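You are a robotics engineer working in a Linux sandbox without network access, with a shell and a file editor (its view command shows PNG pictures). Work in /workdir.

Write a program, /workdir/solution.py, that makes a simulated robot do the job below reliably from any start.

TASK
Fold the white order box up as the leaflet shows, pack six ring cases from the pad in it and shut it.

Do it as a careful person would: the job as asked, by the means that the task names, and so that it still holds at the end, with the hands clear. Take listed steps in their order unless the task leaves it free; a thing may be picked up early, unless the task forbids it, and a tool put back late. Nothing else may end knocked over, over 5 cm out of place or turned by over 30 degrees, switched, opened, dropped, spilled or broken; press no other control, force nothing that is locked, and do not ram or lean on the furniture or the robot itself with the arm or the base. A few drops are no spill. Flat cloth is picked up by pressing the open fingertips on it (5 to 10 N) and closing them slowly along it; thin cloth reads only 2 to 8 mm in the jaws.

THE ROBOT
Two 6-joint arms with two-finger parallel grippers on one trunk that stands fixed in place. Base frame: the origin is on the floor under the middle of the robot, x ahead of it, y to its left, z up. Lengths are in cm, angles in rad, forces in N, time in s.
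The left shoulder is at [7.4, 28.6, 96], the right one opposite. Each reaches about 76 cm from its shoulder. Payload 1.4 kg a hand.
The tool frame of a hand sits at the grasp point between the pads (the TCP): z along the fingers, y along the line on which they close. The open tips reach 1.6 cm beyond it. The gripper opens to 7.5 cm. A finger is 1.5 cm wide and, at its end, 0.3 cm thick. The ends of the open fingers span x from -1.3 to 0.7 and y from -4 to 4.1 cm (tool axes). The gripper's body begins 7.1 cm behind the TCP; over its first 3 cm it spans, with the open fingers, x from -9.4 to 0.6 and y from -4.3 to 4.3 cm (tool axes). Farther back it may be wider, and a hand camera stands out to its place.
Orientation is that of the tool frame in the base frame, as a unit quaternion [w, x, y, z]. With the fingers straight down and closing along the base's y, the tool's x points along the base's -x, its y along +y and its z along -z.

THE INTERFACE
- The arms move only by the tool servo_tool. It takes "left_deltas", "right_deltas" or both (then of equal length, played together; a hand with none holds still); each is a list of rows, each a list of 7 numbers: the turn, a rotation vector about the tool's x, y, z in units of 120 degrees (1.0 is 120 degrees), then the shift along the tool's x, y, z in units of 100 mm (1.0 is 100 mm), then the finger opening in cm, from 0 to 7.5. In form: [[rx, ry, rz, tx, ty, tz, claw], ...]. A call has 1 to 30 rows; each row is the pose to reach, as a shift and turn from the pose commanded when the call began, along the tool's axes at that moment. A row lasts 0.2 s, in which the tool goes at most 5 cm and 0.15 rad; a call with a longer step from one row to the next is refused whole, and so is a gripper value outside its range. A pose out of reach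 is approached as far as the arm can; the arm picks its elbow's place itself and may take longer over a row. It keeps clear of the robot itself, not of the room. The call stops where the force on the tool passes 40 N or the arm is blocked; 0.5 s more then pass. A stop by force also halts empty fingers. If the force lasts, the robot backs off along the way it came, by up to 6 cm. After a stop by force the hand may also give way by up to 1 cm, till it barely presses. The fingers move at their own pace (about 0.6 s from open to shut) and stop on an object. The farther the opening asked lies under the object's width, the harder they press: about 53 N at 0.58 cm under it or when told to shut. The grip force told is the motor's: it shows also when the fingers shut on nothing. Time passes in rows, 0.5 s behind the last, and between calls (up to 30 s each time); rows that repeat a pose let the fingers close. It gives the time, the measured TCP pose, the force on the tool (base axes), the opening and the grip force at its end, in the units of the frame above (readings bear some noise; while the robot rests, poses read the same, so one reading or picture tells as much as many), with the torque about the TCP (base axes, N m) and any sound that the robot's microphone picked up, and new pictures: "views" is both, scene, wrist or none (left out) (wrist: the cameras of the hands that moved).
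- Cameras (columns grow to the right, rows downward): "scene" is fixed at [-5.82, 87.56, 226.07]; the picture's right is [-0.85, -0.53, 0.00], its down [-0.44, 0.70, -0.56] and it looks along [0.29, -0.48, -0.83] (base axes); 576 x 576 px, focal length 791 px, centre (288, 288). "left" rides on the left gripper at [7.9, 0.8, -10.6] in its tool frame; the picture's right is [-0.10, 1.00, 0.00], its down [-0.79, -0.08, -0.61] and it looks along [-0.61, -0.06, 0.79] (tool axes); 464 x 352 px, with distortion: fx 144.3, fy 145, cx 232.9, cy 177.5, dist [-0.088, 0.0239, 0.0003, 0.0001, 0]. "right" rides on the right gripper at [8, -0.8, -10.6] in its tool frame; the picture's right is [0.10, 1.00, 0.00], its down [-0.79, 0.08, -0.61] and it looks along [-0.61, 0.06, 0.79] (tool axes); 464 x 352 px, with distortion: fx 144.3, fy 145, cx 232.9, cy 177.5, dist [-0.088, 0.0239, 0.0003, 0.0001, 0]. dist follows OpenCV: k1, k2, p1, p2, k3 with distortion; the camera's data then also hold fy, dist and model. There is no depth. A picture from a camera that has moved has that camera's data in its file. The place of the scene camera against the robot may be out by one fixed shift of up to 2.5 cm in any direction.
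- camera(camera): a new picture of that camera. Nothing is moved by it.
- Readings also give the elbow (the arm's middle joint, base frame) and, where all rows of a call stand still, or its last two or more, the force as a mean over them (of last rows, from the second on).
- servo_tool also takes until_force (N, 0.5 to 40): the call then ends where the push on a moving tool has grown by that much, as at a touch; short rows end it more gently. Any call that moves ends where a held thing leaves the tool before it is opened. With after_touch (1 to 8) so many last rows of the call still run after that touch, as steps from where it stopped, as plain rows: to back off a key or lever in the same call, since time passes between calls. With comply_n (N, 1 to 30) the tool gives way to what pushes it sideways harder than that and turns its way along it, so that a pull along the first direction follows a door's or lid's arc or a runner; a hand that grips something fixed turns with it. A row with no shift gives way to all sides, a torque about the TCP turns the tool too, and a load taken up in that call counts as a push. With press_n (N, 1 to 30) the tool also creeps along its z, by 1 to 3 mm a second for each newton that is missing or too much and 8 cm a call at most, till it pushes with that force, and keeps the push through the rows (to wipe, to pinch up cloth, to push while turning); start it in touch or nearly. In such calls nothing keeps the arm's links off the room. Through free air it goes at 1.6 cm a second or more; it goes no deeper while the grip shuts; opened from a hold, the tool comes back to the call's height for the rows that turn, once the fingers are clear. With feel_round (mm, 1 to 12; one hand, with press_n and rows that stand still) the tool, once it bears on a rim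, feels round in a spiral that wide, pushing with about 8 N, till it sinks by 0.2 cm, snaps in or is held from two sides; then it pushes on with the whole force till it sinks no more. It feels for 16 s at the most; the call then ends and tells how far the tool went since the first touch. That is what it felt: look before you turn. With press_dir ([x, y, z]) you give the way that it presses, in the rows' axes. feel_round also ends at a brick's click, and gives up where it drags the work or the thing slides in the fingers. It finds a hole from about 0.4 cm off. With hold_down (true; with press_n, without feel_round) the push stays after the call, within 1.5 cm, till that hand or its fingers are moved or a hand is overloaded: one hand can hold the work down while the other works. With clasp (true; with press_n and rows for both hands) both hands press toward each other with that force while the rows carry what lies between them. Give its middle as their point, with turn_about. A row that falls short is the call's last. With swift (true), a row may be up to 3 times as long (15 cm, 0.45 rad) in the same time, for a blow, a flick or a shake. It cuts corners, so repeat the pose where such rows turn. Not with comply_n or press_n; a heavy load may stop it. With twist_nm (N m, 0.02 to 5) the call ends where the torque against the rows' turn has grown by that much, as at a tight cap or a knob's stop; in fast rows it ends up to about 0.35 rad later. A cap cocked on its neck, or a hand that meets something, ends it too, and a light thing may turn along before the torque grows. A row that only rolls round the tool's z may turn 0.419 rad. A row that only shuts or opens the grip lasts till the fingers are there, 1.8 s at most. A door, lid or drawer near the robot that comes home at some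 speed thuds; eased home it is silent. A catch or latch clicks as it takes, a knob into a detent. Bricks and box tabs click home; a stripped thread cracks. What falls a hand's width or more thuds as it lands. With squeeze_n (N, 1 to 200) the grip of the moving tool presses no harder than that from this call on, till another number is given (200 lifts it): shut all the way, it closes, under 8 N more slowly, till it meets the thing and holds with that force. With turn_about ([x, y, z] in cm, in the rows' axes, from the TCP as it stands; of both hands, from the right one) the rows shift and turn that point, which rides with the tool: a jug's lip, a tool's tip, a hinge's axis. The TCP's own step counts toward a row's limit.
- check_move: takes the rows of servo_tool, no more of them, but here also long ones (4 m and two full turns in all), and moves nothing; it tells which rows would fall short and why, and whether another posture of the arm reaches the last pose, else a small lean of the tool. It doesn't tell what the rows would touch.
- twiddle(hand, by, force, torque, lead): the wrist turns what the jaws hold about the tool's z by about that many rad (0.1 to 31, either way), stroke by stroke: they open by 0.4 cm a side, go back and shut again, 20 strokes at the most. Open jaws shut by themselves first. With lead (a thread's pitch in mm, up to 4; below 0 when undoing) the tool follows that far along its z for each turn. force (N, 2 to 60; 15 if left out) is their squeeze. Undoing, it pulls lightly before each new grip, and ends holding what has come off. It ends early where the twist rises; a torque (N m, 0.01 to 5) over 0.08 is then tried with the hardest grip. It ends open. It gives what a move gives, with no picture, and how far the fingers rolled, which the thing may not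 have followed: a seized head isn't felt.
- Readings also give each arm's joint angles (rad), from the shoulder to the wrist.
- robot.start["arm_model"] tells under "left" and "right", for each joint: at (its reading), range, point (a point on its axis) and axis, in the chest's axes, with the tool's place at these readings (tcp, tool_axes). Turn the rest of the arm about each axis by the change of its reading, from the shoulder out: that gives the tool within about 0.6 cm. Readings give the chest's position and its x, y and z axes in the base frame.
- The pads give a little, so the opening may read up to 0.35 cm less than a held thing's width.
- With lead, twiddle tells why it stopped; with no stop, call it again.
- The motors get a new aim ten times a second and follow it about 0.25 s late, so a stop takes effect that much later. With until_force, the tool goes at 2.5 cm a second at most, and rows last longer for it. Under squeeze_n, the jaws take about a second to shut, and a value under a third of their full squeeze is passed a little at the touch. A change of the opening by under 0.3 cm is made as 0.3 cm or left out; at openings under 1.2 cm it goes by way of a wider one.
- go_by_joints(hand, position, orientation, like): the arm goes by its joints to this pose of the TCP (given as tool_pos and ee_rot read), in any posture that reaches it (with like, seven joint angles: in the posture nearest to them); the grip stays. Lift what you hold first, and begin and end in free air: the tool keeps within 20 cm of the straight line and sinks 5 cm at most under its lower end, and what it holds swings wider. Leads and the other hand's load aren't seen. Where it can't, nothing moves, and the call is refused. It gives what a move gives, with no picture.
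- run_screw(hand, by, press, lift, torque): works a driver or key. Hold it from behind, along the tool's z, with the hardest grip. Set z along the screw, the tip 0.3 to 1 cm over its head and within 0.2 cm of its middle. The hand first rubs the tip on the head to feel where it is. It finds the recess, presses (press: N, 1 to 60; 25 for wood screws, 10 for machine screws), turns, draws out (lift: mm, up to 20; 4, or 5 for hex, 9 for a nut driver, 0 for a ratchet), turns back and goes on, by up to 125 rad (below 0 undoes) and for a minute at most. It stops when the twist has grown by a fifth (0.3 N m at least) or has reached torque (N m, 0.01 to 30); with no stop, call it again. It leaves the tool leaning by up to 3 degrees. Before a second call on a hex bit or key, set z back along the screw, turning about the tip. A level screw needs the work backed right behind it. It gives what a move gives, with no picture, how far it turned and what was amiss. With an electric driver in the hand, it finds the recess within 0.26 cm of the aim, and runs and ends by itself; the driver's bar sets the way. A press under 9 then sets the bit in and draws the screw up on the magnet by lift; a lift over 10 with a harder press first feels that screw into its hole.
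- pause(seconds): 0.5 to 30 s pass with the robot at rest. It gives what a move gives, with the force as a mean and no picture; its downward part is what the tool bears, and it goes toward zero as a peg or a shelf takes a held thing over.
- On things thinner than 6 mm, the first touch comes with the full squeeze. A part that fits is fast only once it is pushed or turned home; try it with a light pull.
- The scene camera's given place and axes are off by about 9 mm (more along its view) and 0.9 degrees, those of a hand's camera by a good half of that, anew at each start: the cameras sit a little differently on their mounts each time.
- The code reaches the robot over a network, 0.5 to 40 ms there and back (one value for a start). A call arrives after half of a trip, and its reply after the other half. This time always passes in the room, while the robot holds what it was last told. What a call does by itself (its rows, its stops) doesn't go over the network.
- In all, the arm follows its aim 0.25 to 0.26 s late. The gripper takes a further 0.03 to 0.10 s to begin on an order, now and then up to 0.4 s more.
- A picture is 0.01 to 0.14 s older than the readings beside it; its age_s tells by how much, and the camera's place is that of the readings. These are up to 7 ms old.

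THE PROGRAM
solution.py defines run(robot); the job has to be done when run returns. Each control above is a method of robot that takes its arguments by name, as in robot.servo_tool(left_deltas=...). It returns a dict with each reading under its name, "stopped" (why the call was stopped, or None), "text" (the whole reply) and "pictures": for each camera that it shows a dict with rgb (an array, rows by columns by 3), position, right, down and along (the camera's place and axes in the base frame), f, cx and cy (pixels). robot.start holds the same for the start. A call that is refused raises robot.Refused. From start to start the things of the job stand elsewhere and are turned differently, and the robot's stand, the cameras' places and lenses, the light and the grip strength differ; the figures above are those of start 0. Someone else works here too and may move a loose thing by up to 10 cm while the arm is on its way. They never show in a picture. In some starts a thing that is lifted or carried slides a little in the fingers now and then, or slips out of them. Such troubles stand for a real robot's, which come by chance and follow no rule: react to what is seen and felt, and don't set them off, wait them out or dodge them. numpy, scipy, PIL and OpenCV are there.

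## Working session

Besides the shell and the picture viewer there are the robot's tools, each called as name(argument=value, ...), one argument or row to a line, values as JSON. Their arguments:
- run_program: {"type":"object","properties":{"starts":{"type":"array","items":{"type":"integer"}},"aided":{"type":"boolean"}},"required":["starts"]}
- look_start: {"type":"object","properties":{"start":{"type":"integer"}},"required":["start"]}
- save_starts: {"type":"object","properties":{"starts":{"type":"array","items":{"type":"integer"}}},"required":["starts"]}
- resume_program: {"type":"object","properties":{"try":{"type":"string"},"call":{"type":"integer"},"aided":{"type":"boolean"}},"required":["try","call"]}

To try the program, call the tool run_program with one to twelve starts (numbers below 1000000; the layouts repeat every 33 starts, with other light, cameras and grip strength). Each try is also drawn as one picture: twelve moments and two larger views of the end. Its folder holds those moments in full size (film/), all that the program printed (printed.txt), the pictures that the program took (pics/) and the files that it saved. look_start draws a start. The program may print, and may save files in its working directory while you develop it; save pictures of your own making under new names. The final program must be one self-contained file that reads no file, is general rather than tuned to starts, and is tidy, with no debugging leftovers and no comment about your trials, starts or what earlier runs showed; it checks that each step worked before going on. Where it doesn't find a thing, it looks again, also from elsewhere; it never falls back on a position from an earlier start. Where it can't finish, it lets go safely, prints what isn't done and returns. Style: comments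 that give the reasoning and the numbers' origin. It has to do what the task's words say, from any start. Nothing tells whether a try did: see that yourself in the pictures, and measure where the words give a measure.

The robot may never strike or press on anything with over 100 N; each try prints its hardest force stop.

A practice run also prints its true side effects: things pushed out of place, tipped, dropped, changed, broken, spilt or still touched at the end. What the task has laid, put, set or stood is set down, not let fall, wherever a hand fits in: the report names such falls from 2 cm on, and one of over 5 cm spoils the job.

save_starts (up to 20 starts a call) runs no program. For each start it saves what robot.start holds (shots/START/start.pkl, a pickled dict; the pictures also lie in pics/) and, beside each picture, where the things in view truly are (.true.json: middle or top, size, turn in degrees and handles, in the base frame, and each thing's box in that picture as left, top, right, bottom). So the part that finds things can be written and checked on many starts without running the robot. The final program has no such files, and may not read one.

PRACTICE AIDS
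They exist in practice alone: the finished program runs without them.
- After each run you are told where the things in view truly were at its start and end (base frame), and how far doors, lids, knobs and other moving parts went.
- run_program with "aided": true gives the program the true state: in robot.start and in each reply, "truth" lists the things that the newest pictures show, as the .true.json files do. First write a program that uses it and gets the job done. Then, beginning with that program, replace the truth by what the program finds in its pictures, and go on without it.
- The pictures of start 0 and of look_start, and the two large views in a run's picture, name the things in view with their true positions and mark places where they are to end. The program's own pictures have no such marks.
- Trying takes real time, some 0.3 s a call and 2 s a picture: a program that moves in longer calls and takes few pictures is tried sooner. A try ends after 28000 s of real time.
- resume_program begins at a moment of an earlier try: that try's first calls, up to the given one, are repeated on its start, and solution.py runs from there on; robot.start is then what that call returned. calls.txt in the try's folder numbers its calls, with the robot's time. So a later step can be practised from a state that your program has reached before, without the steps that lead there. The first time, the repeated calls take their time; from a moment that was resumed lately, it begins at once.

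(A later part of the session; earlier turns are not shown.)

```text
truly, at the start (base frame, cm): white order box middle [38.9, 27.6, 75.1], turned -16.0 degrees; ring case middle [42.6, -25.0, 76.9], turned 162.0 degrees; white order box inside top [38.9, 27.7, 75.3], turned -16.0 degrees; ring case middle [39.4, -6.5, 76.9], turned 161.0 degrees; ring case middle [44.9, -16.8, 76.9], turned 170.0 degrees; ring case middle [34.9, -22.9, 76.9], turned 169.0 degrees; ring case middle [37.2, -14.7, 76.9], turned 166.0 degrees; ring case middle [47.1, -8.6, 76.9], turned 168.0 degrees; white order box inner wall middle [34.3, 12.1, 75.1], turned to 0.0 degrees (shut 90.0, open 0.0); white order box wall top middle [35.1, 14.7, 75.1], turned to -0.0 degrees (shut 90.0, open 0.0); white order box front wall middle [35.9, 17.4, 75.1], turned to -0.0 degrees (shut 90.0, open 0.0); white order box left front ear middle [23.8, 20.8, 75.1], turned to -0.0 degrees (shut 90.0, open 0.0); white order box right front ear middle [47.9, 13.7, 75.1], turned to -0.0 degrees (shut 90.0, open 0.0); pad middle [41.0, -15.7, 75.3], turned 165.0 degrees; white order box left side middle [26.8, 31.1, 75.1], turned to 0.0 degrees (shut 90.0, open 0.0); white order box right side middle [51.0, 24.0, 75.1], turned to 0.0 degrees (shut 90.0, open 0.0)
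truly, at the end (base frame, cm): white order box middle [34.8, 9.4, 75.1], turned -14.0 degrees; ring case middle [40.3, 10.9, 76.6], turned 166.0 degrees; white order box inside top [34.8, 9.6, 75.3], turned -14.0 degrees; ring case middle [35.1, 12.3, 76.6], turned 166.0 degrees; ring case middle [29.9, 13.4, 76.6], turned 165.0 degrees; ring case middle [39.3, 5.0, 76.6], turned 166.0 degrees; ring case middle [34.2, 6.3, 76.6], turned 166.0 degrees; ring case middle [28.6, 7.8, 76.6], turned 166.0 degrees; pink mould half middle [32.5, -40.0, 75.8], turned -84.0 degrees; yellow mould half middle [45.5, -40.0, 75.8], turned -95.0 degrees; white order box left back ear middle [29.5, 18.8, 77.6], turned to 89.5 degrees (shut 90.0, open 0.0); mould clamp middle [40.5, -55.0, 78.8], turned -90.0 degrees; white order box back wall middle [36.8, 17.4, 77.6], turned to 87.6 degrees (shut 90.0, open 0.0); white order box right back ear middle [43.9, 15.2, 77.6], turned to 89.6 degrees (shut 90.0, open 0.0); white order box left lid wing middle [25.5, 12.2, 77.8], turned to 90.5 degrees (shut 90.0, open 0.0); pad middle [41.0, -15.7, 75.3], turned 165.0 degrees
truly, parts that move: white order box inner wall turns from 90 (shut) to 0 (open) degrees: 0 at the start, 0 to 133.9 on the way, 101 at the end; white order box wall top turns from 90 (shut) to 0 (open) degrees: -0 at the start, -0.7 to 80.4 on the way, 78 at the end; white order box front wall turns from 90 (shut) to 0 (open) degrees: -0 at the start, -0.6 to 90.6 on the way, 89.6 at the end; white order box left front ear turns from 90 (shut) to 0 (open) degrees: -0 at the start, -13.6 to 166.6 on the way, 89.6 at the end; white order box right front ear turns from 90 (shut) to 0 (open) degrees: -0 at the start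, -11.8 to 159.6 on the way, 89.6 at the end; white order box left side turns from 90 (shut) to 0 (open) degrees: 0 at the start, 0 to 142.7 on the way, 89.7 at the end; white order box right side turns from 90 (shut) to 0 (open) degrees: 0 at the start, 0 to 142.9 on the way, 89.7 at the end; white order box left back ear turns from 90 (shut) to 0 (open) degrees: 0 at the start, -13.9 to 172 on the way, 89.5 at the end

start 253: the program ran to its end; ended at 1656 s after 1152 calls; force stops 0; side effects: none; picture: runs/117_start253/film.png
truly, at the start (base frame, cm): white order box middle [36.9, 17.6, 75.1], turned -1.0 degrees; ring case middle [42.2, -13.1, 76.9], turned 60.0 degrees; white order box inside top [36.9, 17.8, 75.3], turned -1.0 degrees; ring case middle [49.5, -17.5, 76.9], turned 55.0 degrees; ring case middle [30.8, -15.6, 76.9], turned 56.0 degrees; ring case middle [34.9, -8.8, 76.9], turned 63.0 degrees; ring case middle [38.1, -20.0, 76.9], turned 64.0 degrees; ring case middle [45.4, -24.4, 76.9], turned 62.0 degrees; white order box left front ear middle [24.1, 7.2, 75.1], turned to -0.0 degrees (shut 90.0, open 0.0); white order box front wall middle [36.7, 7.0, 75.1], turned to -0.0 degrees (shut 90.0, open 0.0); white order box wall top middle [36.6, 4.2, 75.1], turned to 0.0 degrees (shut 90.0, open 0.0); white order box inner wall middle [36.5, 1.5, 75.1], turned to 0.0 degrees (shut 90.0, open 0.0); white order box left side middle [24.3, 17.9, 75.1], turned to 0.0 degrees (shut 90.0, open 0.0); pad middle [40.1, -16.6, 75.3], turned 59.0 degrees; white order box left back ear middle [24.6, 28.5, 75.1], turned to 0.0 degrees (shut 90.0, open 0.0); white order box right front ear middle [49.3, 6.6, 75.1], turned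 to -0.0 degrees (shut 90.0, open 0.0)
truly, at the end (base frame, cm): white order box middle [39.2, 9.5, 75.1], turned -5.0 degrees; ring case middle [47.1, 11.5, 76.6], turned 3.0 degrees; white order box inside top [39.2, 9.7, 75.3], turned -5.0 degrees; ring case middle [39.3, 12.1, 76.6], turned 85.0 degrees; ring case middle [33.7, 12.6, 76.6], turned 85.0 degrees; ring case middle [44.4, 5.7, 76.6], turned 84.0 degrees; ring case middle [38.6, 6.3, 76.6], turned 85.0 degrees; ring case middle [33.4, 6.7, 76.6], turned -5.0 degrees; white order box wall top middle [38.5, 1.7, 80.1], turned to 76.9 degrees (shut 90.0, open 0.0); white order box inner wall middle [38.5, 2.1, 77.8], turned to 102.0 degrees (shut 90.0, open 0.0); white order box front wall middle [38.4, 1.4, 77.6], turned to 89.6 degrees (shut 90.0, open 0.0); white order box left side middle [29.0, 10.5, 77.6], turned to 88.6 degrees (shut 90.0, open 0.0); white order box right side middle [49.4, 8.5, 77.6], turned to 88.6 degrees (shut 90.0, open 0.0); white order box lid flap middle [40.1, 19.0, 94.8], turned to 71.8 degrees (shut 90.0, open 0.0); white order box left lid wing middle [30.5, 19.9, 86.8], turned to 90.9 degrees (shut 90.0, open 0.0); white order box lid middle [40.3, 20.9, 86.5], turned to 41.3 degrees (shut 90.0, open 0.0)
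truly, parts that move: white order box left front ear turns from 90 (shut) to 0 (open) degrees: -0 at the start, -15.4 to 169.2 on the way, 89.6 at the end; white order box front wall turns from 90 (shut) to 0 (open) degrees: -0 at the start, -1 to 90.6 on the way, 89.6 at the end; white order box wall top turns from 90 (shut) to 0 (open) degrees: 0 at the start, -0.4 to 79.9 on the way, 76.9 at the end; white order box inner wall turns from 90 (shut) to 0 (open) degrees: 0 at the start, 0 to 131.7 on the way, 102 at the end; white order box left side turns from 90 (shut) to 0 (open) degrees: 0 at the start, 0 to 143.5 on the way, 88.6 at the end; white order box left back ear turns from 90 (shut) to 0 (open) degrees: 0 at the start, -15.7 to 172 on the way, 89.2 at the end; white order box right front ear turns from 90 (shut) to 0 (open) degrees: -0 at the start, -11.4 to 159.6 on the way, 89.6 at the end; white order box left lid wing turns from 90 (shut) to 0 (open) degrees: 0 at the start, 0 to 161.8 on the way, 90.9 at the end
Setback in shutting the lid: the lid does not stay shut.
dev time limit

start 256: the program ran to its end; ended at 1257 s after 903 calls; force stops 1, the hardest at 40 N; side effects: none; picture: runs/117_start256/film.png
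truly, at the start (base frame, cm): white order box middle [41.2, 8.0, 75.1], turned 13.0 degrees; ring case middle [37.8, -25.2, 76.9], turned 84.0 degrees; white order box inside top [41.2, 8.2, 75.3], turned 13.0 degrees; ring case middle [38.2, -17.2, 76.9], turned 91.0 degrees; ring case middle [54.8, -26.0, 76.9], turned 90.0 degrees; ring case middle [46.7, -17.6, 76.9], turned 88.0 degrees; ring case middle [46.3, -25.6, 76.9], turned 92.0 degrees; ring case middle [55.2, -18.0, 76.9], turned 83.0 degrees; white order box left side middle [28.9, 5.2, 75.1], turned to -0.0 degrees (shut 90.0, open 0.0); white order box left back ear middle [26.6, 15.5, 75.1], turned to 0.0 degrees (shut 90.0, open 0.0); white order box left front ear middle [31.3, -5.3, 75.1], turned to -0.0 degrees (shut 90.0, open 0.0); white order box back wall middle [38.9, 18.4, 75.1], turned to -0.0 degrees (shut 90.0, open 0.0); white order box front wall middle [43.6, -2.4, 75.1], turned to -0.0 degrees (shut 90.0, open 0.0); white order box wall top middle [44.2, -5.1, 75.1], turned to 0.0 degrees (shut 90.0, open 0.0); white order box left lid wing middle [25.3, 25.9, 75.1], turned to 0.0 degrees (shut 90.0, open 0.0); white order box inner wall middle [44.8, -7.8, 75.1], turned to 0.0 degrees (shut 90.0, open 0.0)
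truly, at the end (base frame, cm): white order box middle [41.0, 5.1, 75.1], turned 0.0 degrees; ring case middle [46.1, 8.4, 76.6], turned 90.0 degrees; white order box inside top [41.0, 5.2, 75.3], turned 0.0 degrees; ring case middle [40.8, 8.3, 76.6], turned 90.0 degrees; ring case middle [35.2, 8.3, 76.6], turned 90.0 degrees; ring case middle [45.9, 2.1, 76.6], turned 90.0 degrees; ring case middle [40.8, 2.1, 76.6], turned 90.0 degrees; ring case middle [35.1, 2.1, 76.6], turned 90.0 degrees; pink mould half middle [37.5, -45.0, 75.8], turned -84.0 degrees; yellow mould half middle [50.5, -45.0, 75.8], turned -95.0 degrees; pad middle [46.5, -21.6, 75.3], turned 87.0 degrees; white order box left back ear middle [33.5, 12.9, 77.6], turned to 89.9 degrees (shut 90.0, open 0.0); white order box back wall middle [41.0, 13.3, 77.6], turned to 87.6 degrees (shut 90.0, open 0.0); mould clamp middle [45.5, -60.0, 78.8], turned -90.0 degrees; perforated flask middle [50.5, 62.0, 82.5], turned -90.0 degrees; white order box right back ear middle [48.4, 12.9, 77.6], turned to 89.9 degrees (shut 90.0, open 0.0)
truly, parts that move: white order box left side turns from 90 (shut) to 0 (open) degrees: -0 at the start, -0 to 145.9 on the way, 89.7 at the end; white order box left back ear turns from 90 (shut) to 0 (open) degrees: 0 at the start, -21.5 to 172 on the way, 89.9 at the end; white order box left front ear turns from 90 (shut) to 0 (open) degrees: -0 at the start, -21.2 to 163.2 on the way, 89.6 at the end; white order box back wall turns from 90 (shut) to 0 (open) degrees: -0 at the start, -1.1 to 90.7 on the way, 87.6 at the end; white order box front wall turns from 90 (shut) to 0 (open) degrees: -0 at the start, -0.2 to 90.6 on the way, 89.6 at the end; white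 order box wall top turns from 90 (shut) to 0 (open) degrees: 0 at the start, -0.5 to 79.9 on the way, 77.8 at the end; white order box left lid wing turns from 90 (shut) to 0 (open) degrees: 0 at the start, 0 to 159.4 on the way, 88.7 at the end; white order box inner wall turns from 90 (shut) to 0 (open) degrees: 0 at the start, 0 to 126.3 on the way, 101.2 at the end

start 257: the program ran to its end; ended at 1184 s after 830 calls; force stops 0; side effects: none; picture: runs/117_start257/film.png
truly, at the start (base frame, cm): white order box middle [45.1, 12.9, 75.1], turned -13.0 degrees; ring case middle [57.4, -10.8, 76.9], turned 104.0 degrees; white order box inside top [45.1, 13.0, 75.3], turned -13.0 degrees; ring case middle [59.9, -18.5, 76.9], turned 111.0 degrees; ring case middle [49.3, -13.5, 76.9], turned 109.0 degrees; ring case middle [43.7, -23.7, 76.9], turned 105.0 degrees; ring case middle [41.2, -16.1, 76.9], turned 112.0 degrees; ring case middle [51.8, -21.1, 76.9], turned 113.0 degrees; white order box left front ear middle [30.4, 5.1, 75.1], turned to -0.0 degrees (shut 90.0, open 0.0); white order box left side middle [32.8, 15.6, 75.1], turned to 0.0 degrees (shut 90.0, open 0.0); white order box front wall middle [42.7, 2.5, 75.1], turned to -0.0 degrees (shut 90.0, open 0.0); white order box wall top middle [42.1, -0.2, 75.1], turned to 0.0 degrees (shut 90.0, open 0.0); white order box inner wall middle [41.5, -2.9, 75.1], turned to 0.0 degrees (shut 90.0, open 0.0); white order box left back ear middle [35.1, 25.9, 75.1], turned to 0.0 degrees (shut 90.0, open 0.0); pink mould half middle [37.5, -40.0, 75.8], turned -84.0 degrees; pad middle [50.5, -17.3, 75.3], turned 108.0 degrees
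truly, at the end (base frame, cm): white order box middle [40.8, 3.4, 75.1], turned 0.0 degrees; ring case middle [46.5, 6.3, 76.6], turned 90.0 degrees; white order box inside top [40.8, 3.6, 75.3], turned 0.0 degrees; ring case middle [40.5, 6.4, 76.6], turned 90.0 degrees; ring case middle [35.9, 6.2, 76.6], turned 91.0 degrees; ring case middle [46.4, 0.4, 76.6], turned 90.0 degrees; ring case middle [40.2, 0.2, 76.6], turned 89.0 degrees; ring case middle [35.4, 0.2, 76.6], turned 89.0 degrees; pink mould half middle [37.5, -40.0, 75.8], turned -84.0 degrees; yellow mould half middle [50.5, -40.0, 75.8], turned -95.0 degrees; mould clamp middle [45.5, -55.0, 78.8], turned -90.0 degrees; white order box left back ear middle [33.5, 11.3, 77.6], turned to 89.5 degrees (shut 90.0, open 0.0); white order box back wall middle [40.9, 11.6, 77.6], turned to 87.6 degrees (shut 90.0, open 0.0); locating pin middle [33.0, -68.5, 76.6], turned -90.0 degrees; perforated flask middle [50.5, 67.0, 82.5], turned -90.0 degrees; spacer middle [37.2, -69.5, 76.7], turned -90.0 degrees
truly, parts that move: white order box left front ear turns from 90 (shut) to 0 (open) degrees: -0 at the start, -26.4 to 164.9 on the way, 89.6 at the end; white order box left side turns from 90 (shut) to 0 (open) degrees: 0 at the start, 0 to 147.8 on the way, 89.7 at the end; white order box front wall turns from 90 (shut) to 0 (open) degrees: -0 at the start, -1.1 to 90.6 on the way, 89.5 at the end; white order box wall top turns from 90 (shut) to 0 (open) degrees: 0 at the start, -0.4 to 80.6 on the way, 78.4 at the end; white order box inner wall turns from 90 (shut) to 0 (open) degrees: 0 at the start, -0.1 to 130.9 on the way, 100.6 at the end; white order box left back ear turns from 90 (shut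) to 0 (open) degrees: 0 at the start, -26.7 to 172 on the way, 89.5 at the end; white order box left lid wing turns from 90 (shut) to 0 (open) degrees: 0 at the start, 0 to 153.9 on the way, 88.4 at the end; white order box lid turns from 90 (shut) to 0 (open) degrees: -0 at the start, -0.7 to 94.9 on the way, 94.9 at the end

start 259: the program ran to its end; ended at 1192 s after 852 calls; force stops 2, the hardest at 40 N; side effects: none; picture: runs/117_start259/film.png
truly, at the start (base frame, cm): white order box middle [47.5, 6.0, 75.1], turned 22.0 degrees; ring case middle [54.3, -20.4, 76.9], turned 90.0 degrees; white order box inside top [47.5, 6.1, 75.3], turned 22.0 degrees; ring case middle [62.8, -20.5, 76.9], turned 85.0 degrees; ring case middle [54.2, -28.4, 76.9], turned 94.0 degrees; ring case middle [45.7, -28.2, 76.9], turned 86.0 degrees; ring case middle [62.7, -28.5, 76.9], turned 92.0 degrees; ring case middle [45.8, -20.2, 76.9], turned 93.0 degrees; white order box left back ear middle [31.9, 11.0, 75.1], turned to 0.0 degrees (shut 90.0, open 0.0); white order box left side middle [35.9, 1.2, 75.1], turned to 0.0 degrees (shut 90.0, open 0.0); white order box left lid wing middle [28.8, 21.0, 75.1], turned to 0.0 degrees (shut 90.0, open 0.0); white order box left front ear middle [40.0, -8.8, 75.1], turned to -0.0 degrees (shut 90.0, open 0.0); white order box back wall middle [43.5, 15.8, 75.1], turned to -0.0 degrees (shut 90.0, open 0.0); pink mould half middle [42.5, -40.0, 75.8], turned -84.0 degrees; white order box lid middle [39.7, 25.1, 75.1], turned to -0.0 degrees (shut 90.0, open 0.0); white order box front wall middle [51.6, -3.8, 75.1], turned to -0.0 degrees (shut 90.0, open 0.0)
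truly, at the end (base frame, cm): white order box middle [40.7, 3.6, 75.1], turned 1.0 degrees; ring case middle [46.1, 6.7, 76.6], turned 91.0 degrees; white order box inside top [40.7, 3.8, 75.3], turned 1.0 degrees; ring case middle [40.5, 6.6, 76.6], turned 91.0 degrees; ring case middle [35.2, 6.7, 76.6], turned 91.0 degrees; ring case middle [46.2, 0.4, 76.6], turned 91.0 degrees; ring case middle [40.6, 0.5, 76.6], turned 91.0 degrees; ring case middle [35.0, 0.3, 76.6], turned 90.0 degrees; pink mould half middle [42.5, -40.0, 75.8], turned -84.0 degrees; yellow mould half middle [55.5, -40.0, 75.8], turned -95.0 degrees; mould clamp middle [50.5, -55.0, 78.8], turned -90.0 degrees; white order box left back ear middle [33.2, 11.4, 77.6], turned to 89.5 degrees (shut 90.0, open 0.0); white order box back wall middle [40.6, 11.9, 77.6], turned to 87.6 degrees (shut 90.0, open 0.0); pad middle [54.3, -24.4, 75.3], turned 89.0 degrees; locating pin middle [38.0, -68.5, 76.6], turned -90.0 degrees; white order box right back ear middle [48.0, 11.5, 77.6], turned to 89.7 degrees (shut 90.0, open 0.0)
truly, parts that move: white order box left back ear turns from 90 (shut) to 0 (open) degrees: 0 at the start, -19.6 to 172 on the way, 89.5 at the end; white order box left side turns from 90 (shut) to 0 (open) degrees: 0 at the start, 0 to 144.8 on the way, 89.7 at the end; white order box left lid wing turns from 90 (shut) to 0 (open) degrees: 0 at the start, 0 to 149.1 on the way, 87.9 at the end; white order box left front ear turns from 90 (shut) to 0 (open) degrees: -0 at the start, -19.2 to 166.9 on the way, 89.6 at the end; white order box back wall turns from 90 (shut) to 0 (open) degrees: -0 at the start, -0.6 to 90.7 on the way, 87.6 at the end; white order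 box lid turns from 90 (shut) to 0 (open) degrees: -0 at the start, -0.8 to 94.8 on the way, 94.8 at the end; white order box front wall turns from 90 (shut) to 0 (open) degrees: -0 at the start, -0.4 to 90.6 on the way, 89.5 at the end; white order box lid flap turns from 90 (shut) to 0 (open) degrees: -0 at the start, -0 to 129.1 on the way, 84.9 at the end

start 262: the program ran to its end; ended at 1259 s after 896 calls; force stops 0; side effects: none; picture: runs/117_start262/film.png
truly, at the start (base frame, cm): white order box middle [40.8, 15.2, 75.1], turned 35.0 degrees; ring case middle [35.0, -14.0, 76.9], turned 109.0 degrees; white order box inside top [40.7, 15.4, 75.3], turned 35.0 degrees; ring case middle [51.4, -9.6, 76.9], turned 101.0 degrees; ring case middle [37.0, -21.7, 76.9], turned 102.0 degrees; ring case middle [43.2, -11.8, 76.9], turned 106.0 degrees; ring case middle [53.5, -17.3, 76.9], turned 108.0 degrees; ring case middle [45.3, -19.5, 76.9], turned 110.0 degrees; white order box left side middle [30.5, 8.0, 75.1], turned to 0.0 degrees (shut 90.0, open 0.0); white order box left back ear middle [24.4, 16.6, 75.1], turned to 0.0 degrees (shut 90.0, open 0.0); pad middle [44.2, -15.6, 75.3], turned 105.0 degrees; white order box back wall middle [34.7, 23.9, 75.1], turned to -0.0 degrees (shut 90.0, open 0.0); pink mould half middle [37.5, -35.0, 75.8], turned -84.0 degrees; white order box left front ear middle [36.7, -0.8, 75.1], turned to -0.0 degrees (shut 90.0, open 0.0); white order box front wall middle [46.9, 6.5, 75.1], turned to -0.0 degrees (shut 90.0, open 0.0); white order box left lid wing middle [19.3, 25.8, 75.1], turned to 0.0 degrees (shut 90.0, open 0.0)
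truly, at the end (base frame, cm): white order box middle [37.0, 7.5, 75.1], turned -10.0 degrees; ring case middle [42.9, 9.6, 76.6], turned 79.0 degrees; white order box inside top [37.0, 7.7, 75.3], turned -10.0 degrees; ring case middle [37.7, 10.4, 76.6], turned 80.0 degrees; ring case middle [32.4, 11.4, 76.6], turned 79.0 degrees; ring case middle [42.0, 3.4, 76.6], turned -10.0 degrees; ring case middle [36.2, 4.5, 76.6], turned 80.0 degrees; ring case middle [30.9, 5.4, 76.6], turned 80.0 degrees; pink mould half middle [37.5, -35.0, 75.8], turned -84.0 degrees; mould clamp middle [45.5, -50.0, 78.8], turned -90.0 degrees; yellow mould half middle [50.5, -35.0, 75.8], turned -95.0 degrees; white order box left back ear middle [31.1, 16.5, 77.6], turned to 89.6 degrees (shut 90.0, open 0.0); white order box back wall middle [38.5, 15.6, 77.6], turned to 87.6 degrees (shut 90.0, open 0.0); locating pin middle [33.0, -63.5, 76.6], turned -90.0 degrees; spacer middle [37.2, -64.5, 76.7], turned -90.0 degrees; thumb nut middle [41.7, -64.5, 77.0], turned -90.0 degrees
truly, parts that move: white order box left side turns from 90 (shut) to 0 (open) degrees: 0 at the start, 0 to 142.7 on the way, 89.7 at the end; white order box left back ear turns from 90 (shut) to 0 (open) degrees: 0 at the start, -13.9 to 172 on the way, 89.6 at the end; white order box back wall turns from 90 (shut) to 0 (open) degrees: -0 at the start, -0.7 to 90.7 on the way, 87.6 at the end; white order box left front ear turns from 90 (shut) to 0 (open) degrees: -0 at the start, -13.6 to 165.2 on the way, 89.6 at the end; white order box front wall turns from 90 (shut) to 0 (open) degrees: -0 at the start, -0.4 to 90.6 on the way, 89.5 at the end; white order box left lid wing turns from 90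 (shut) to 0 (open) degrees: 0 at the start, 0 to 158.4 on the way, 89.3 at the end; white order box right lid wing turns from 90 (shut) to 0 (open) degrees: 0 at the start, 0 to 142.6 on the way, 88.5 at the end; white order box lid turns from 90 (shut) to 0 (open) degrees: -0 at the start, -0.6 to 94.7 on the way, 94.7 at the end
```

```bash
cd /workdir; grep -n "DONE\|SETBACK" runs/117_start253/log.txt | cut -c1-100; awk '/DONE raising the back/{f=1} f' runs/117_start253/log.txt | cut -c1-170 | head -90
```

```text
3:DONE finding the things #101/102s
27:DONE raising the sides #237/326s
41:DONE turning the ears in #299/438s
60:DONE locking the front wall #389/604s
81:DONE creasing the lid #536/822s
87:DONE raising the back wall #585/887s
117:DONE packing #721/1034s
228:SETBACK the lid does not stay shut #396/608sleft hand would fall short: row 13, 14 (row 13: the 
DONE raising the back wall #585/887s
  #594/898s case [ 31.  -15.4] [-34, 56, 30, 30]
#594/898s pick_case
  #602/908s see 0.48/148 at 38.8 9.8 -8 
#602/908s set_case
  #613/918s case [ 38.4 -20.4] [-26, -26, 20, 20]
#613/918s pick_case
  #621/929s BAD 0.38/245 at 38.4 10.0 -8 
  #621/929s BAD 0.39/245 at 38.4 10.0 -8 
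#621/929s set_case
  #632/940s case [35.2 -8.8] [-27, -27, 20, 20]
#632/940s pick_case
  #640/950s see 0.42/263 at 38.3 9.9 -8 
#640/950s set_case
  #652/962s case [ 45.6 -24.8] [-28, -28, 20, 20]
#652/962s pick_case
  #660/971s BAD 0.35/158 at 38.6 9.7 -7 
  #660/971s BAD 0.36/158 at 38.6 9.7 -7 
#660/971s set_case
  #671/982s case [ 42.4 -13.3] [-30, -30, 20, 20]
#671/982s pick_case
  #678/990s BAD 0.30/246 at 38.4 9.8 -8 
  #678/990s BAD 0.30/245 at 38.4 9.8 -8 
#678/990s set_case
  #693/1004s case [ 49.6 -17.6] [-35, 55, 20, 20]
#693/1004s pick_case
  #700/1012s see 0.43/243 at 38.3 9.8 -8 
#700/1012s set_case
  #711/1023s see 0.49/567 at 38.5 9.6 -8 bw=37 l=1 lf=67
count [[7.7, 3.6], [-5.6, 3.3], [-0.1, 3.3], [5.6, -2.8], [-0.2, -2.7], [-5.5, -0.8]]
DONE packing #721/1034s
#723/1038s shut_lid
    felt 60 tip [-8.6 -0.3]
    felt 61 tip [-6.2  7.8]
    felt 63 tip [-6.2  7.3]
    felt 65 tip [-6.3  6.4]
    felt 67 tip [-6.3  5.8]
    felt 71 tip [-6.4  5. ]
    felt 72 tip [-6.5  4.7]
    felt 73 tip [-6.5  4.7]
    felt 73 tip [-6.5  4.7]
    felt 73 tip [-6.6  4.6]
    felt 73 tip [-6.6  4.6]
    felt 65 tip [-6.1  5.2]
    felt 66 tip [-6.2  5. ]
    felt 67 tip [-6.2  4.8]
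    felt 69 tip [-6.3  4.5]
    felt 70 tip [-6.4  4.3]
    felt 70 tip [-6.4  4.3]
    felt 73 tip [-6.4  4.3]
    felt 73 tip [-6.4  4.3]
    felt 73 tip [-6.4  4.3]
    felt 74 tip [-6.4  4.3]
    felt 65 tip [-5.5  5. ]
    felt 66 tip [-5.7  4.8]
    felt 67 tip [-5.7  4.7]
    felt 69 tip [-5.7  4.4]
    felt 71 tip [-5.6  3.9]
    felt 72 tip [-5.6  3.9]
    felt 73 tip [-5.6  3.9]
    felt 73 tip [-5.6  3.9]
    felt 73 tip [-5.6  3.9]
    felt 73 tip [-5.6  3.9]
  #794/1137s BAD 0.35/584 at 38.6 9.0 -8 bw=47 l=41 lf=73
  #794/1137s BAD 0.35/584 at 38.6 9.0 -8 bw=47 l=41 lf=73
  #803/1152s see 0.41/556 at 38.7 9.3 -8 bw=48 l=42 lf=71
#815/1166s shut_lid
    felt 65 tip [-8.6 -0.3]
    felt 66 tip [-6.5  6.8]
    felt 67 tip [-6.4  6.3]
    felt 68 tip [-6.4  6. ]
    felt 70 tip [-6.4  5.5]
    felt 72 tip [-6.3  5.1]
    felt 72 tip [-6.4  4.9]
    felt 73 tip [-6.4  4.9]
    felt 73 tip [-6.4  4.9]
    felt 73 tip [-6.4  4.9]
    felt 74 tip [-6.4  4.9]
    felt 65 tip [-6.   5.2]
    felt 66 tip [-6.   5.2]
    felt 67 tip [-6.  5.]
    felt 69 tip [-6.1  4.7]
    felt 70 tip [-6.1  4.3]
    felt 71 tip [-6.2  4.3]
    felt 73 tip [-6.2  4.2]
    felt 73 tip [-6.2  4.2]
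    felt 73 tip [-6.2  4.2]
    felt 73 tip [-6.2  4.2]
    felt 65 tip [-5.4  4.9]
    felt 66 tip [-5.5  4.8]
```

```bash
cd /workdir; awk '/DONE turning the ears/{f=1} f' runs/117_start241/log.txt | cut -c1-190 | head -130
```

```text
DONE turning the ears in #331/474s
#331/474s stand right side
  #342/492s see 0.67/514 at 43.1 22.4 1 ls=85 rs=87 lfe=96 rfe=87 lbe=97 rbe=96 fw=1 wt=-1 iw=20
#342/492s raise_front
  #360/520s see 0.62/588 at 43.1 22.4 1 ls=85 rs=88 lfe=96 rfe=87 lbe=97 rbe=96 fw=46 wt=2 iw=21
#360/520s lock_front
   STOP stopped in row 24 (right hand): the held thing left the tool; the commanded pose is now the measured one
   STOP stopped in row 8 (right hand): the held thing left the tool; the commanded pose is now the measured one
   STOP stopped in row 11 (right hand): the held thing left the tool; the commanded pose is now the measured one
   STOP stopped in row 4 (right hand): the held thing left the tool; the commanded pose is now the measured one
   resync left [-0.    0.    0.01 -0.01  0.    0.  ] 555.3
#377/555s press_tabs
   resync right [ 0.    0.    0.01 -0.01  0.01  0.  ] 566.8
  #395/578s see 0.62/496 at 44.2 24.0 -2 ls=71 rs=87 lfe=82 rfe=87 lbe=97 rbe=95 fw=46 wt=0 iw=20
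  #404/585s see 0.62/551 at 44.1 24.2 -2 ls=71 rs=87 lfe=82 rfe=87 lbe=97 rbe=95 fw=47 wt=0 iw=19
  #404/585s see 0.62/1048 at 44.1 24.1 -2 ls=71 rs=87 lfe=82 rfe=87 lbe=97 rbe=95 fw=46 wt=2 iw=18
#404/585s stand left side
  #415/606s see 0.61/617 at 44.4 24.0 -2 ls=87 rs=87 lfe=90 rfe=87 lbe=96 rbe=95 fw=45 wt=-1 iw=22
#415/606s lock_front
  cannot lock_front the front wall is out of reach #379/557sleft hand would fall short: row 12, 13, 14 (row 12: the arm would meet the other arm; short by 0.3 cm and 0.0 rad; no clear postur
place 44.42 24.05 -1.55 -> 42.5 14 0
  #433/622s see 0.62/624 at 44.4 24.0 -2 ls=87 rs=87 lfe=90 rfe=87 lbe=97 rbe=96 fw=45 wt=2 iw=19
#433/622s carry
  #446/644s see 0.64/605 at 43.0 14.2 1 ls=86 rs=86 lfe=90 rfe=87 lbe=97 rbe=95 fw=46 wt=1 iw=17
#451/648s lock_front
   STOP stopped in row 24 (right hand): the held thing left the tool; the commanded pose is now the measured one
   STOP stopped in row 6 (right hand): the held thing left the tool; the commanded pose is now the measured one
   resync left [ 0.    0.01  0.   -0.    0.01  0.  ] 677.4
#464/677s press_tabs
   STOP stopped in row 8 (left hand): the force on the tool passed its limit at 40 N (the readings are from after the stop); the commanded pose is now the measured one
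   resync left [ 0.01 -0.    0.    0.    0.01  0.  ] 685.9
   resync right [-0.    0.01  0.01 -0.01 -0.   -0.01] 688.6
  #482/699s see 0.60/476 at 44.2 15.7 -2 ls=74 rs=86 lfe=82 rfe=87 lbe=96 rbe=95 fw=48 wt=-2 iw=19
  #490/706s see 0.60/419 at 44.3 15.8 -2 ls=74 rs=86 lfe=83 rfe=87 lbe=96 rbe=95 fw=50 wt=-1 iw=16
  #490/706s see 0.61/898 at 44.2 15.7 -2 ls=74 rs=86 lfe=83 rfe=87 lbe=96 rbe=95 fw=48 wt=1 iw=16
#490/706s stand left side
  #501/728s see 0.62/573 at 44.7 15.6 -2 ls=86 rs=85 lfe=86 rfe=87 lbe=96 rbe=95 fw=45 wt=1 iw=19
#501/728s lock_front
   STOP stopped in row 23 (right hand): the held thing left the tool; the commanded pose is now the measured one
   STOP stopped in row 8 (right hand): the held thing left the tool; the commanded pose is now the measured one
   STOP stopped in row 11 (right hand): the held thing left the tool; the commanded pose is now the measured one
   resync left [ 0.    0.    0.01 -0.01  0.01  0.  ] 760.4
#516/760s press_tabs
   STOP stopped in row 6 (right hand): the held thing left the tool; the commanded pose is now the measured one
   STOP left hand out of reach, approached as far as the arm can: row 4 (row 4: the arm would meet the other arm; short by 1.4 cm and 0.035 rad)
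   REFUSED it found no way there; nothing moved
   REFUSED it found no way there; nothing moved
  cannot lock_front a pose of the right hand is out of reach #379/557sleft hand would fall short: row 12, 13, 14 (row 12: the arm would meet the other arm; short by 0.3 cm and 0.0 rad; no cl
   resync right [ 0.01  0.    0.01 -0.01  0.01  0.01] 774.3
   resync left [ 0.01  0.01  0.01 -0.01  0.01  0.01] 778.5
place 44.65 15.64 -1.92 -> 42.5 14 0
  #542/784s see 0.61/453 at 44.1 13.6 11 ls=70 rs=85 lfe=65 rfe=87 lbe=96 rbe=95 fw=39 wt=5 iw=7
  #550/790s see 0.63/564 at 44.1 13.8 11 ls=70 rs=85 lfe=65 rfe=87 lbe=96 rbe=95 fw=38 wt=2 iw=9
  #550/790s see 0.62/1017 at 44.1 13.7 11 ls=70 rs=85 lfe=65 rfe=87 lbe=96 rbe=95 fw=39 wt=0 iw=12
#550/790s carry
  #563/813s see 0.62/546 at 42.7 14.0 1 ls=86 rs=84 lfe=84 rfe=87 lbe=96 rbe=94 fw=39 wt=2 iw=10
place 42.74 13.98 0.7 -> 42.5 16.04 0
#568/820s carry
  #581/839s see 0.63/483 at 42.8 15.8 0 ls=87 rs=85 lfe=84 rfe=87 lbe=96 rbe=94 fw=38 wt=2 iw=10
#586/843s lock_front
   STOP stopped in row 24 (right hand): the held thing left the tool; the commanded pose is now the measured one
   STOP stopped in row 7 (right hand): the held thing left the tool; the commanded pose is now the measured one
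   STOP stopped in row 11 (right hand): the held thing left the tool; the commanded pose is now the measured one
   resync left [ 0.    0.    0.01 -0.01  0.01  0.  ] 874.3
#601/874s press_tabs
   STOP stopped in row 9 (left hand): the force on the tool passed its limit at 40 N (the readings are from after the stop); the commanded pose is now the measured one
   resync left [ 0.   -0.01  0.   -0.    0.    0.  ] 882.9
   resync right [ 0.    0.01  0.   -0.    0.   -0.  ] 885.5
  #619/897s see 0.60/475 at 44.5 16.7 -5 ls=72 rs=85 lfe=80 rfe=87 lbe=95 rbe=94 fw=48 wt=4 iw=14
  #628/904s see 0.63/493 at 44.6 16.7 -5 ls=72 rs=85 lfe=80 rfe=87 lbe=95 rbe=94 fw=49 wt=1 iw=18
  #628/904s see 0.62/969 at 44.5 16.7 -5 ls=72 rs=85 lfe=80 rfe=87 lbe=95 rbe=94 fw=48 wt=2 iw=16
#628/904s stand left side
  #639/926s see 0.62/563 at 44.9 16.7 -5 ls=86 rs=84 lfe=84 rfe=87 lbe=96 rbe=94 fw=48 wt=-0 iw=18
#639/926s lock_front
   STOP stopped in row 24 (right hand): the held thing left the tool; the commanded pose is now the measured one
   STOP stopped in row 7 (right hand): the held thing left the tool; the commanded pose is now the measured one
   STOP stopped in row 10 (right hand): the held thing left the tool; the commanded pose is now the measured one
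   resync left [ 0.01  0.    0.   -0.01  0.    0.  ] 958.3
#654/958s press_tabs
   resync right [ 0.    0.01  0.   -0.01 -0.   -0.  ] 970.2
  #673/982s see 0.53/408 at 45.8 18.3 -4 ls=67 rs=86 lfe=86 rfe=86 lbe=96 rbe=93 fw=45 wt=-9 iw=32
  #682/995s see 0.62/459 at 45.5 18.6 -5 ls=71 rs=85 lfe=84 rfe=87 lbe=96 rbe=94 fw=48 wt=2 iw=16
  #682/995s see 0.60/860 at 45.5 18.4 -5 ls=70 rs=85 lfe=85 rfe=88 lbe=94 rbe=93 fw=49 wt=-6 iw=25
#682/995s stand left side
  #693/1018s see 0.62/576 at 45.9 18.6 -4 ls=86 rs=84 lfe=84 rfe=87 lbe=95 rbe=94 fw=48 wt=-0 iw=17
#693/1018s lock_front
   STOP stopped in row 26 (right hand): the held thing left the tool; the commanded pose is now the measured one
   STOP stopped in row 15 (right hand): the held thing left the tool; the commanded pose is now the measured one
   resync left [ 0.    0.    0.01 -0.01  0.01  0.01] 1048.9
#706/1049s press_tabs
   STOP stopped in row 2 (right hand): the held thing left the tool; the commanded pose is now the measured one
   STOP left hand out of reach, approached as far as the arm can: row 8 (row 8: the arm would meet the other arm; short by 1.2 cm and 0.035 rad)
   REFUSED it found no way there; nothing moved
   REFUSED it found no way there; nothing moved
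  cannot lock_front a pose of the right hand is out of reach #709/1051sleft hand would fall short: row 12, 13, 14 (row 12: the arm would meet the other arm; short by 0.6 cm and 0.017 rad; no
   resync right [ 0.    0.01  0.01 -0.01  0.    0.  ] 1062.3
   resync left [ 0.01  0.01  0.01 -0.01  0.01  0.01] 1065.6
place 45.86 18.6 -4.02 -> 42.5 14 0
  #733/1071s see 0.64/475 at 44.3 18.3 5 ls=70 rs=71 lfe=65 rfe=87 lbe=6 rbe=94 fw=40 wt=1 iw=12
  #741/1078s see 0.62/434 at 44.5 18.3 5 ls=70 rs=72 lfe=66 rfe=86 lbe=95 rbe=94 fw=40 wt=-1 iw=11
  #741/1078s see 0.63/943 at 44.4 18.3 5 ls=70 rs=72 lfe=66 rfe=86 lbe=95 rbe=94 fw=40 wt=1 iw=11
#741/1078s carry
  #754/1100s see 0.65/466 at 42.8 14.3 1 ls=85 rs=71 lfe=84 rfe=87 lbe=95 rbe=94 fw=39 wt=2 iw=10
place 42.79 14.3 0.81 -> 42.5 15.99 0
#759/1105s carry
  #772/1124s see 0.65/472 at 42.8 15.8 0 ls=87 rs=71 lfe=84 rfe=87 lbe=95 rbe=94 fw=39 wt=3 iw=8
#777/1128s stand right side
  #788/1146s see 0.63/481 at 42.9 15.9 0 ls=86 rs=87 lfe=84 rfe=87 lbe=96 rbe=94 fw=39 wt=3 iw=9
#788/1146s lock_front
   STOP stopped in row 23 (right hand): the held thing left the tool; the commanded pose is now the measured one
   STOP stopped in row 8 (right hand): the held thing left the tool; the commanded pose is now the measured one
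   resync left [ 0.01  0.01 -0.   -0.    0.01  0.  ] 1177.0
#801/1177s press_tabs
   STOP stopped in row 5 (right hand): the held thing left the tool; the commanded pose is now the measured one
   resync left [ 0.    0.01 -0.01  0.01  0.01  0.  ] 1187.8
   resync right [ 0.    0.01 -0.   -0.01  0.01  0.  ] 1190.5
  #820/1201s see 0.61/455 at 43.7 17.7 0 ls=73 rs=87 lfe=82 rfe=87 lbe=95 rbe=94 fw=49 wt=4 iw=12
  #829/1209s see 0.63/473 at 43.8 17.6 0 ls=73 rs=85 lfe=83 rfe=87 lbe=95 rbe=94 fw=48 wt=1 iw=17
  #829/1209s see 0.62/929 at 43.7 17.6 0 ls=73 rs=86 lfe=83 rfe=87 lbe=95 rbe=94 fw=48 wt=2 iw=15
#829/1209s lock_front
   STOP stopped in row 24 (right hand): the held thing left the tool; the commanded pose is now the measured one
   STOP stopped in row 4 (right hand): the held thing left the tool; the commanded pose is now the measured one
   STOP stopped in row 6 (right hand): the held thing left the tool; the commanded pose is now the measured one
   STOP stopped in row 10 (right hand): the held thing left the tool; the commanded pose is now the measured one
   resync left [ 0.    0.    0.01 -0.01  0.    0.  ] 1245.5
#846/1246s press_tabs
   resync right [ 0.    0.01 -0.   -0.    0.   -0.  ] 1257.0
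SETBACK the front wall does not lock #848/1248sleft hand would fall short: row 14 (row 14: the arm would meet the other arm; short by 1.2 cm and 0.017 rad; no clear posture reaches the last 
  #867/1271s see 0.62/453 at 44.6 19.2 -2 ls=70 rs=85 lfe=79 rfe=87 lbe=95 rbe=94 fw=49 wt=-0 iw=17
  #876/1278s see 0.59/399 at 44.6 19.3 -2 ls=70 rs=86 lfe=79 rfe=87 lbe=95 rbe=93 fw=50 wt=-0 iw=17
```

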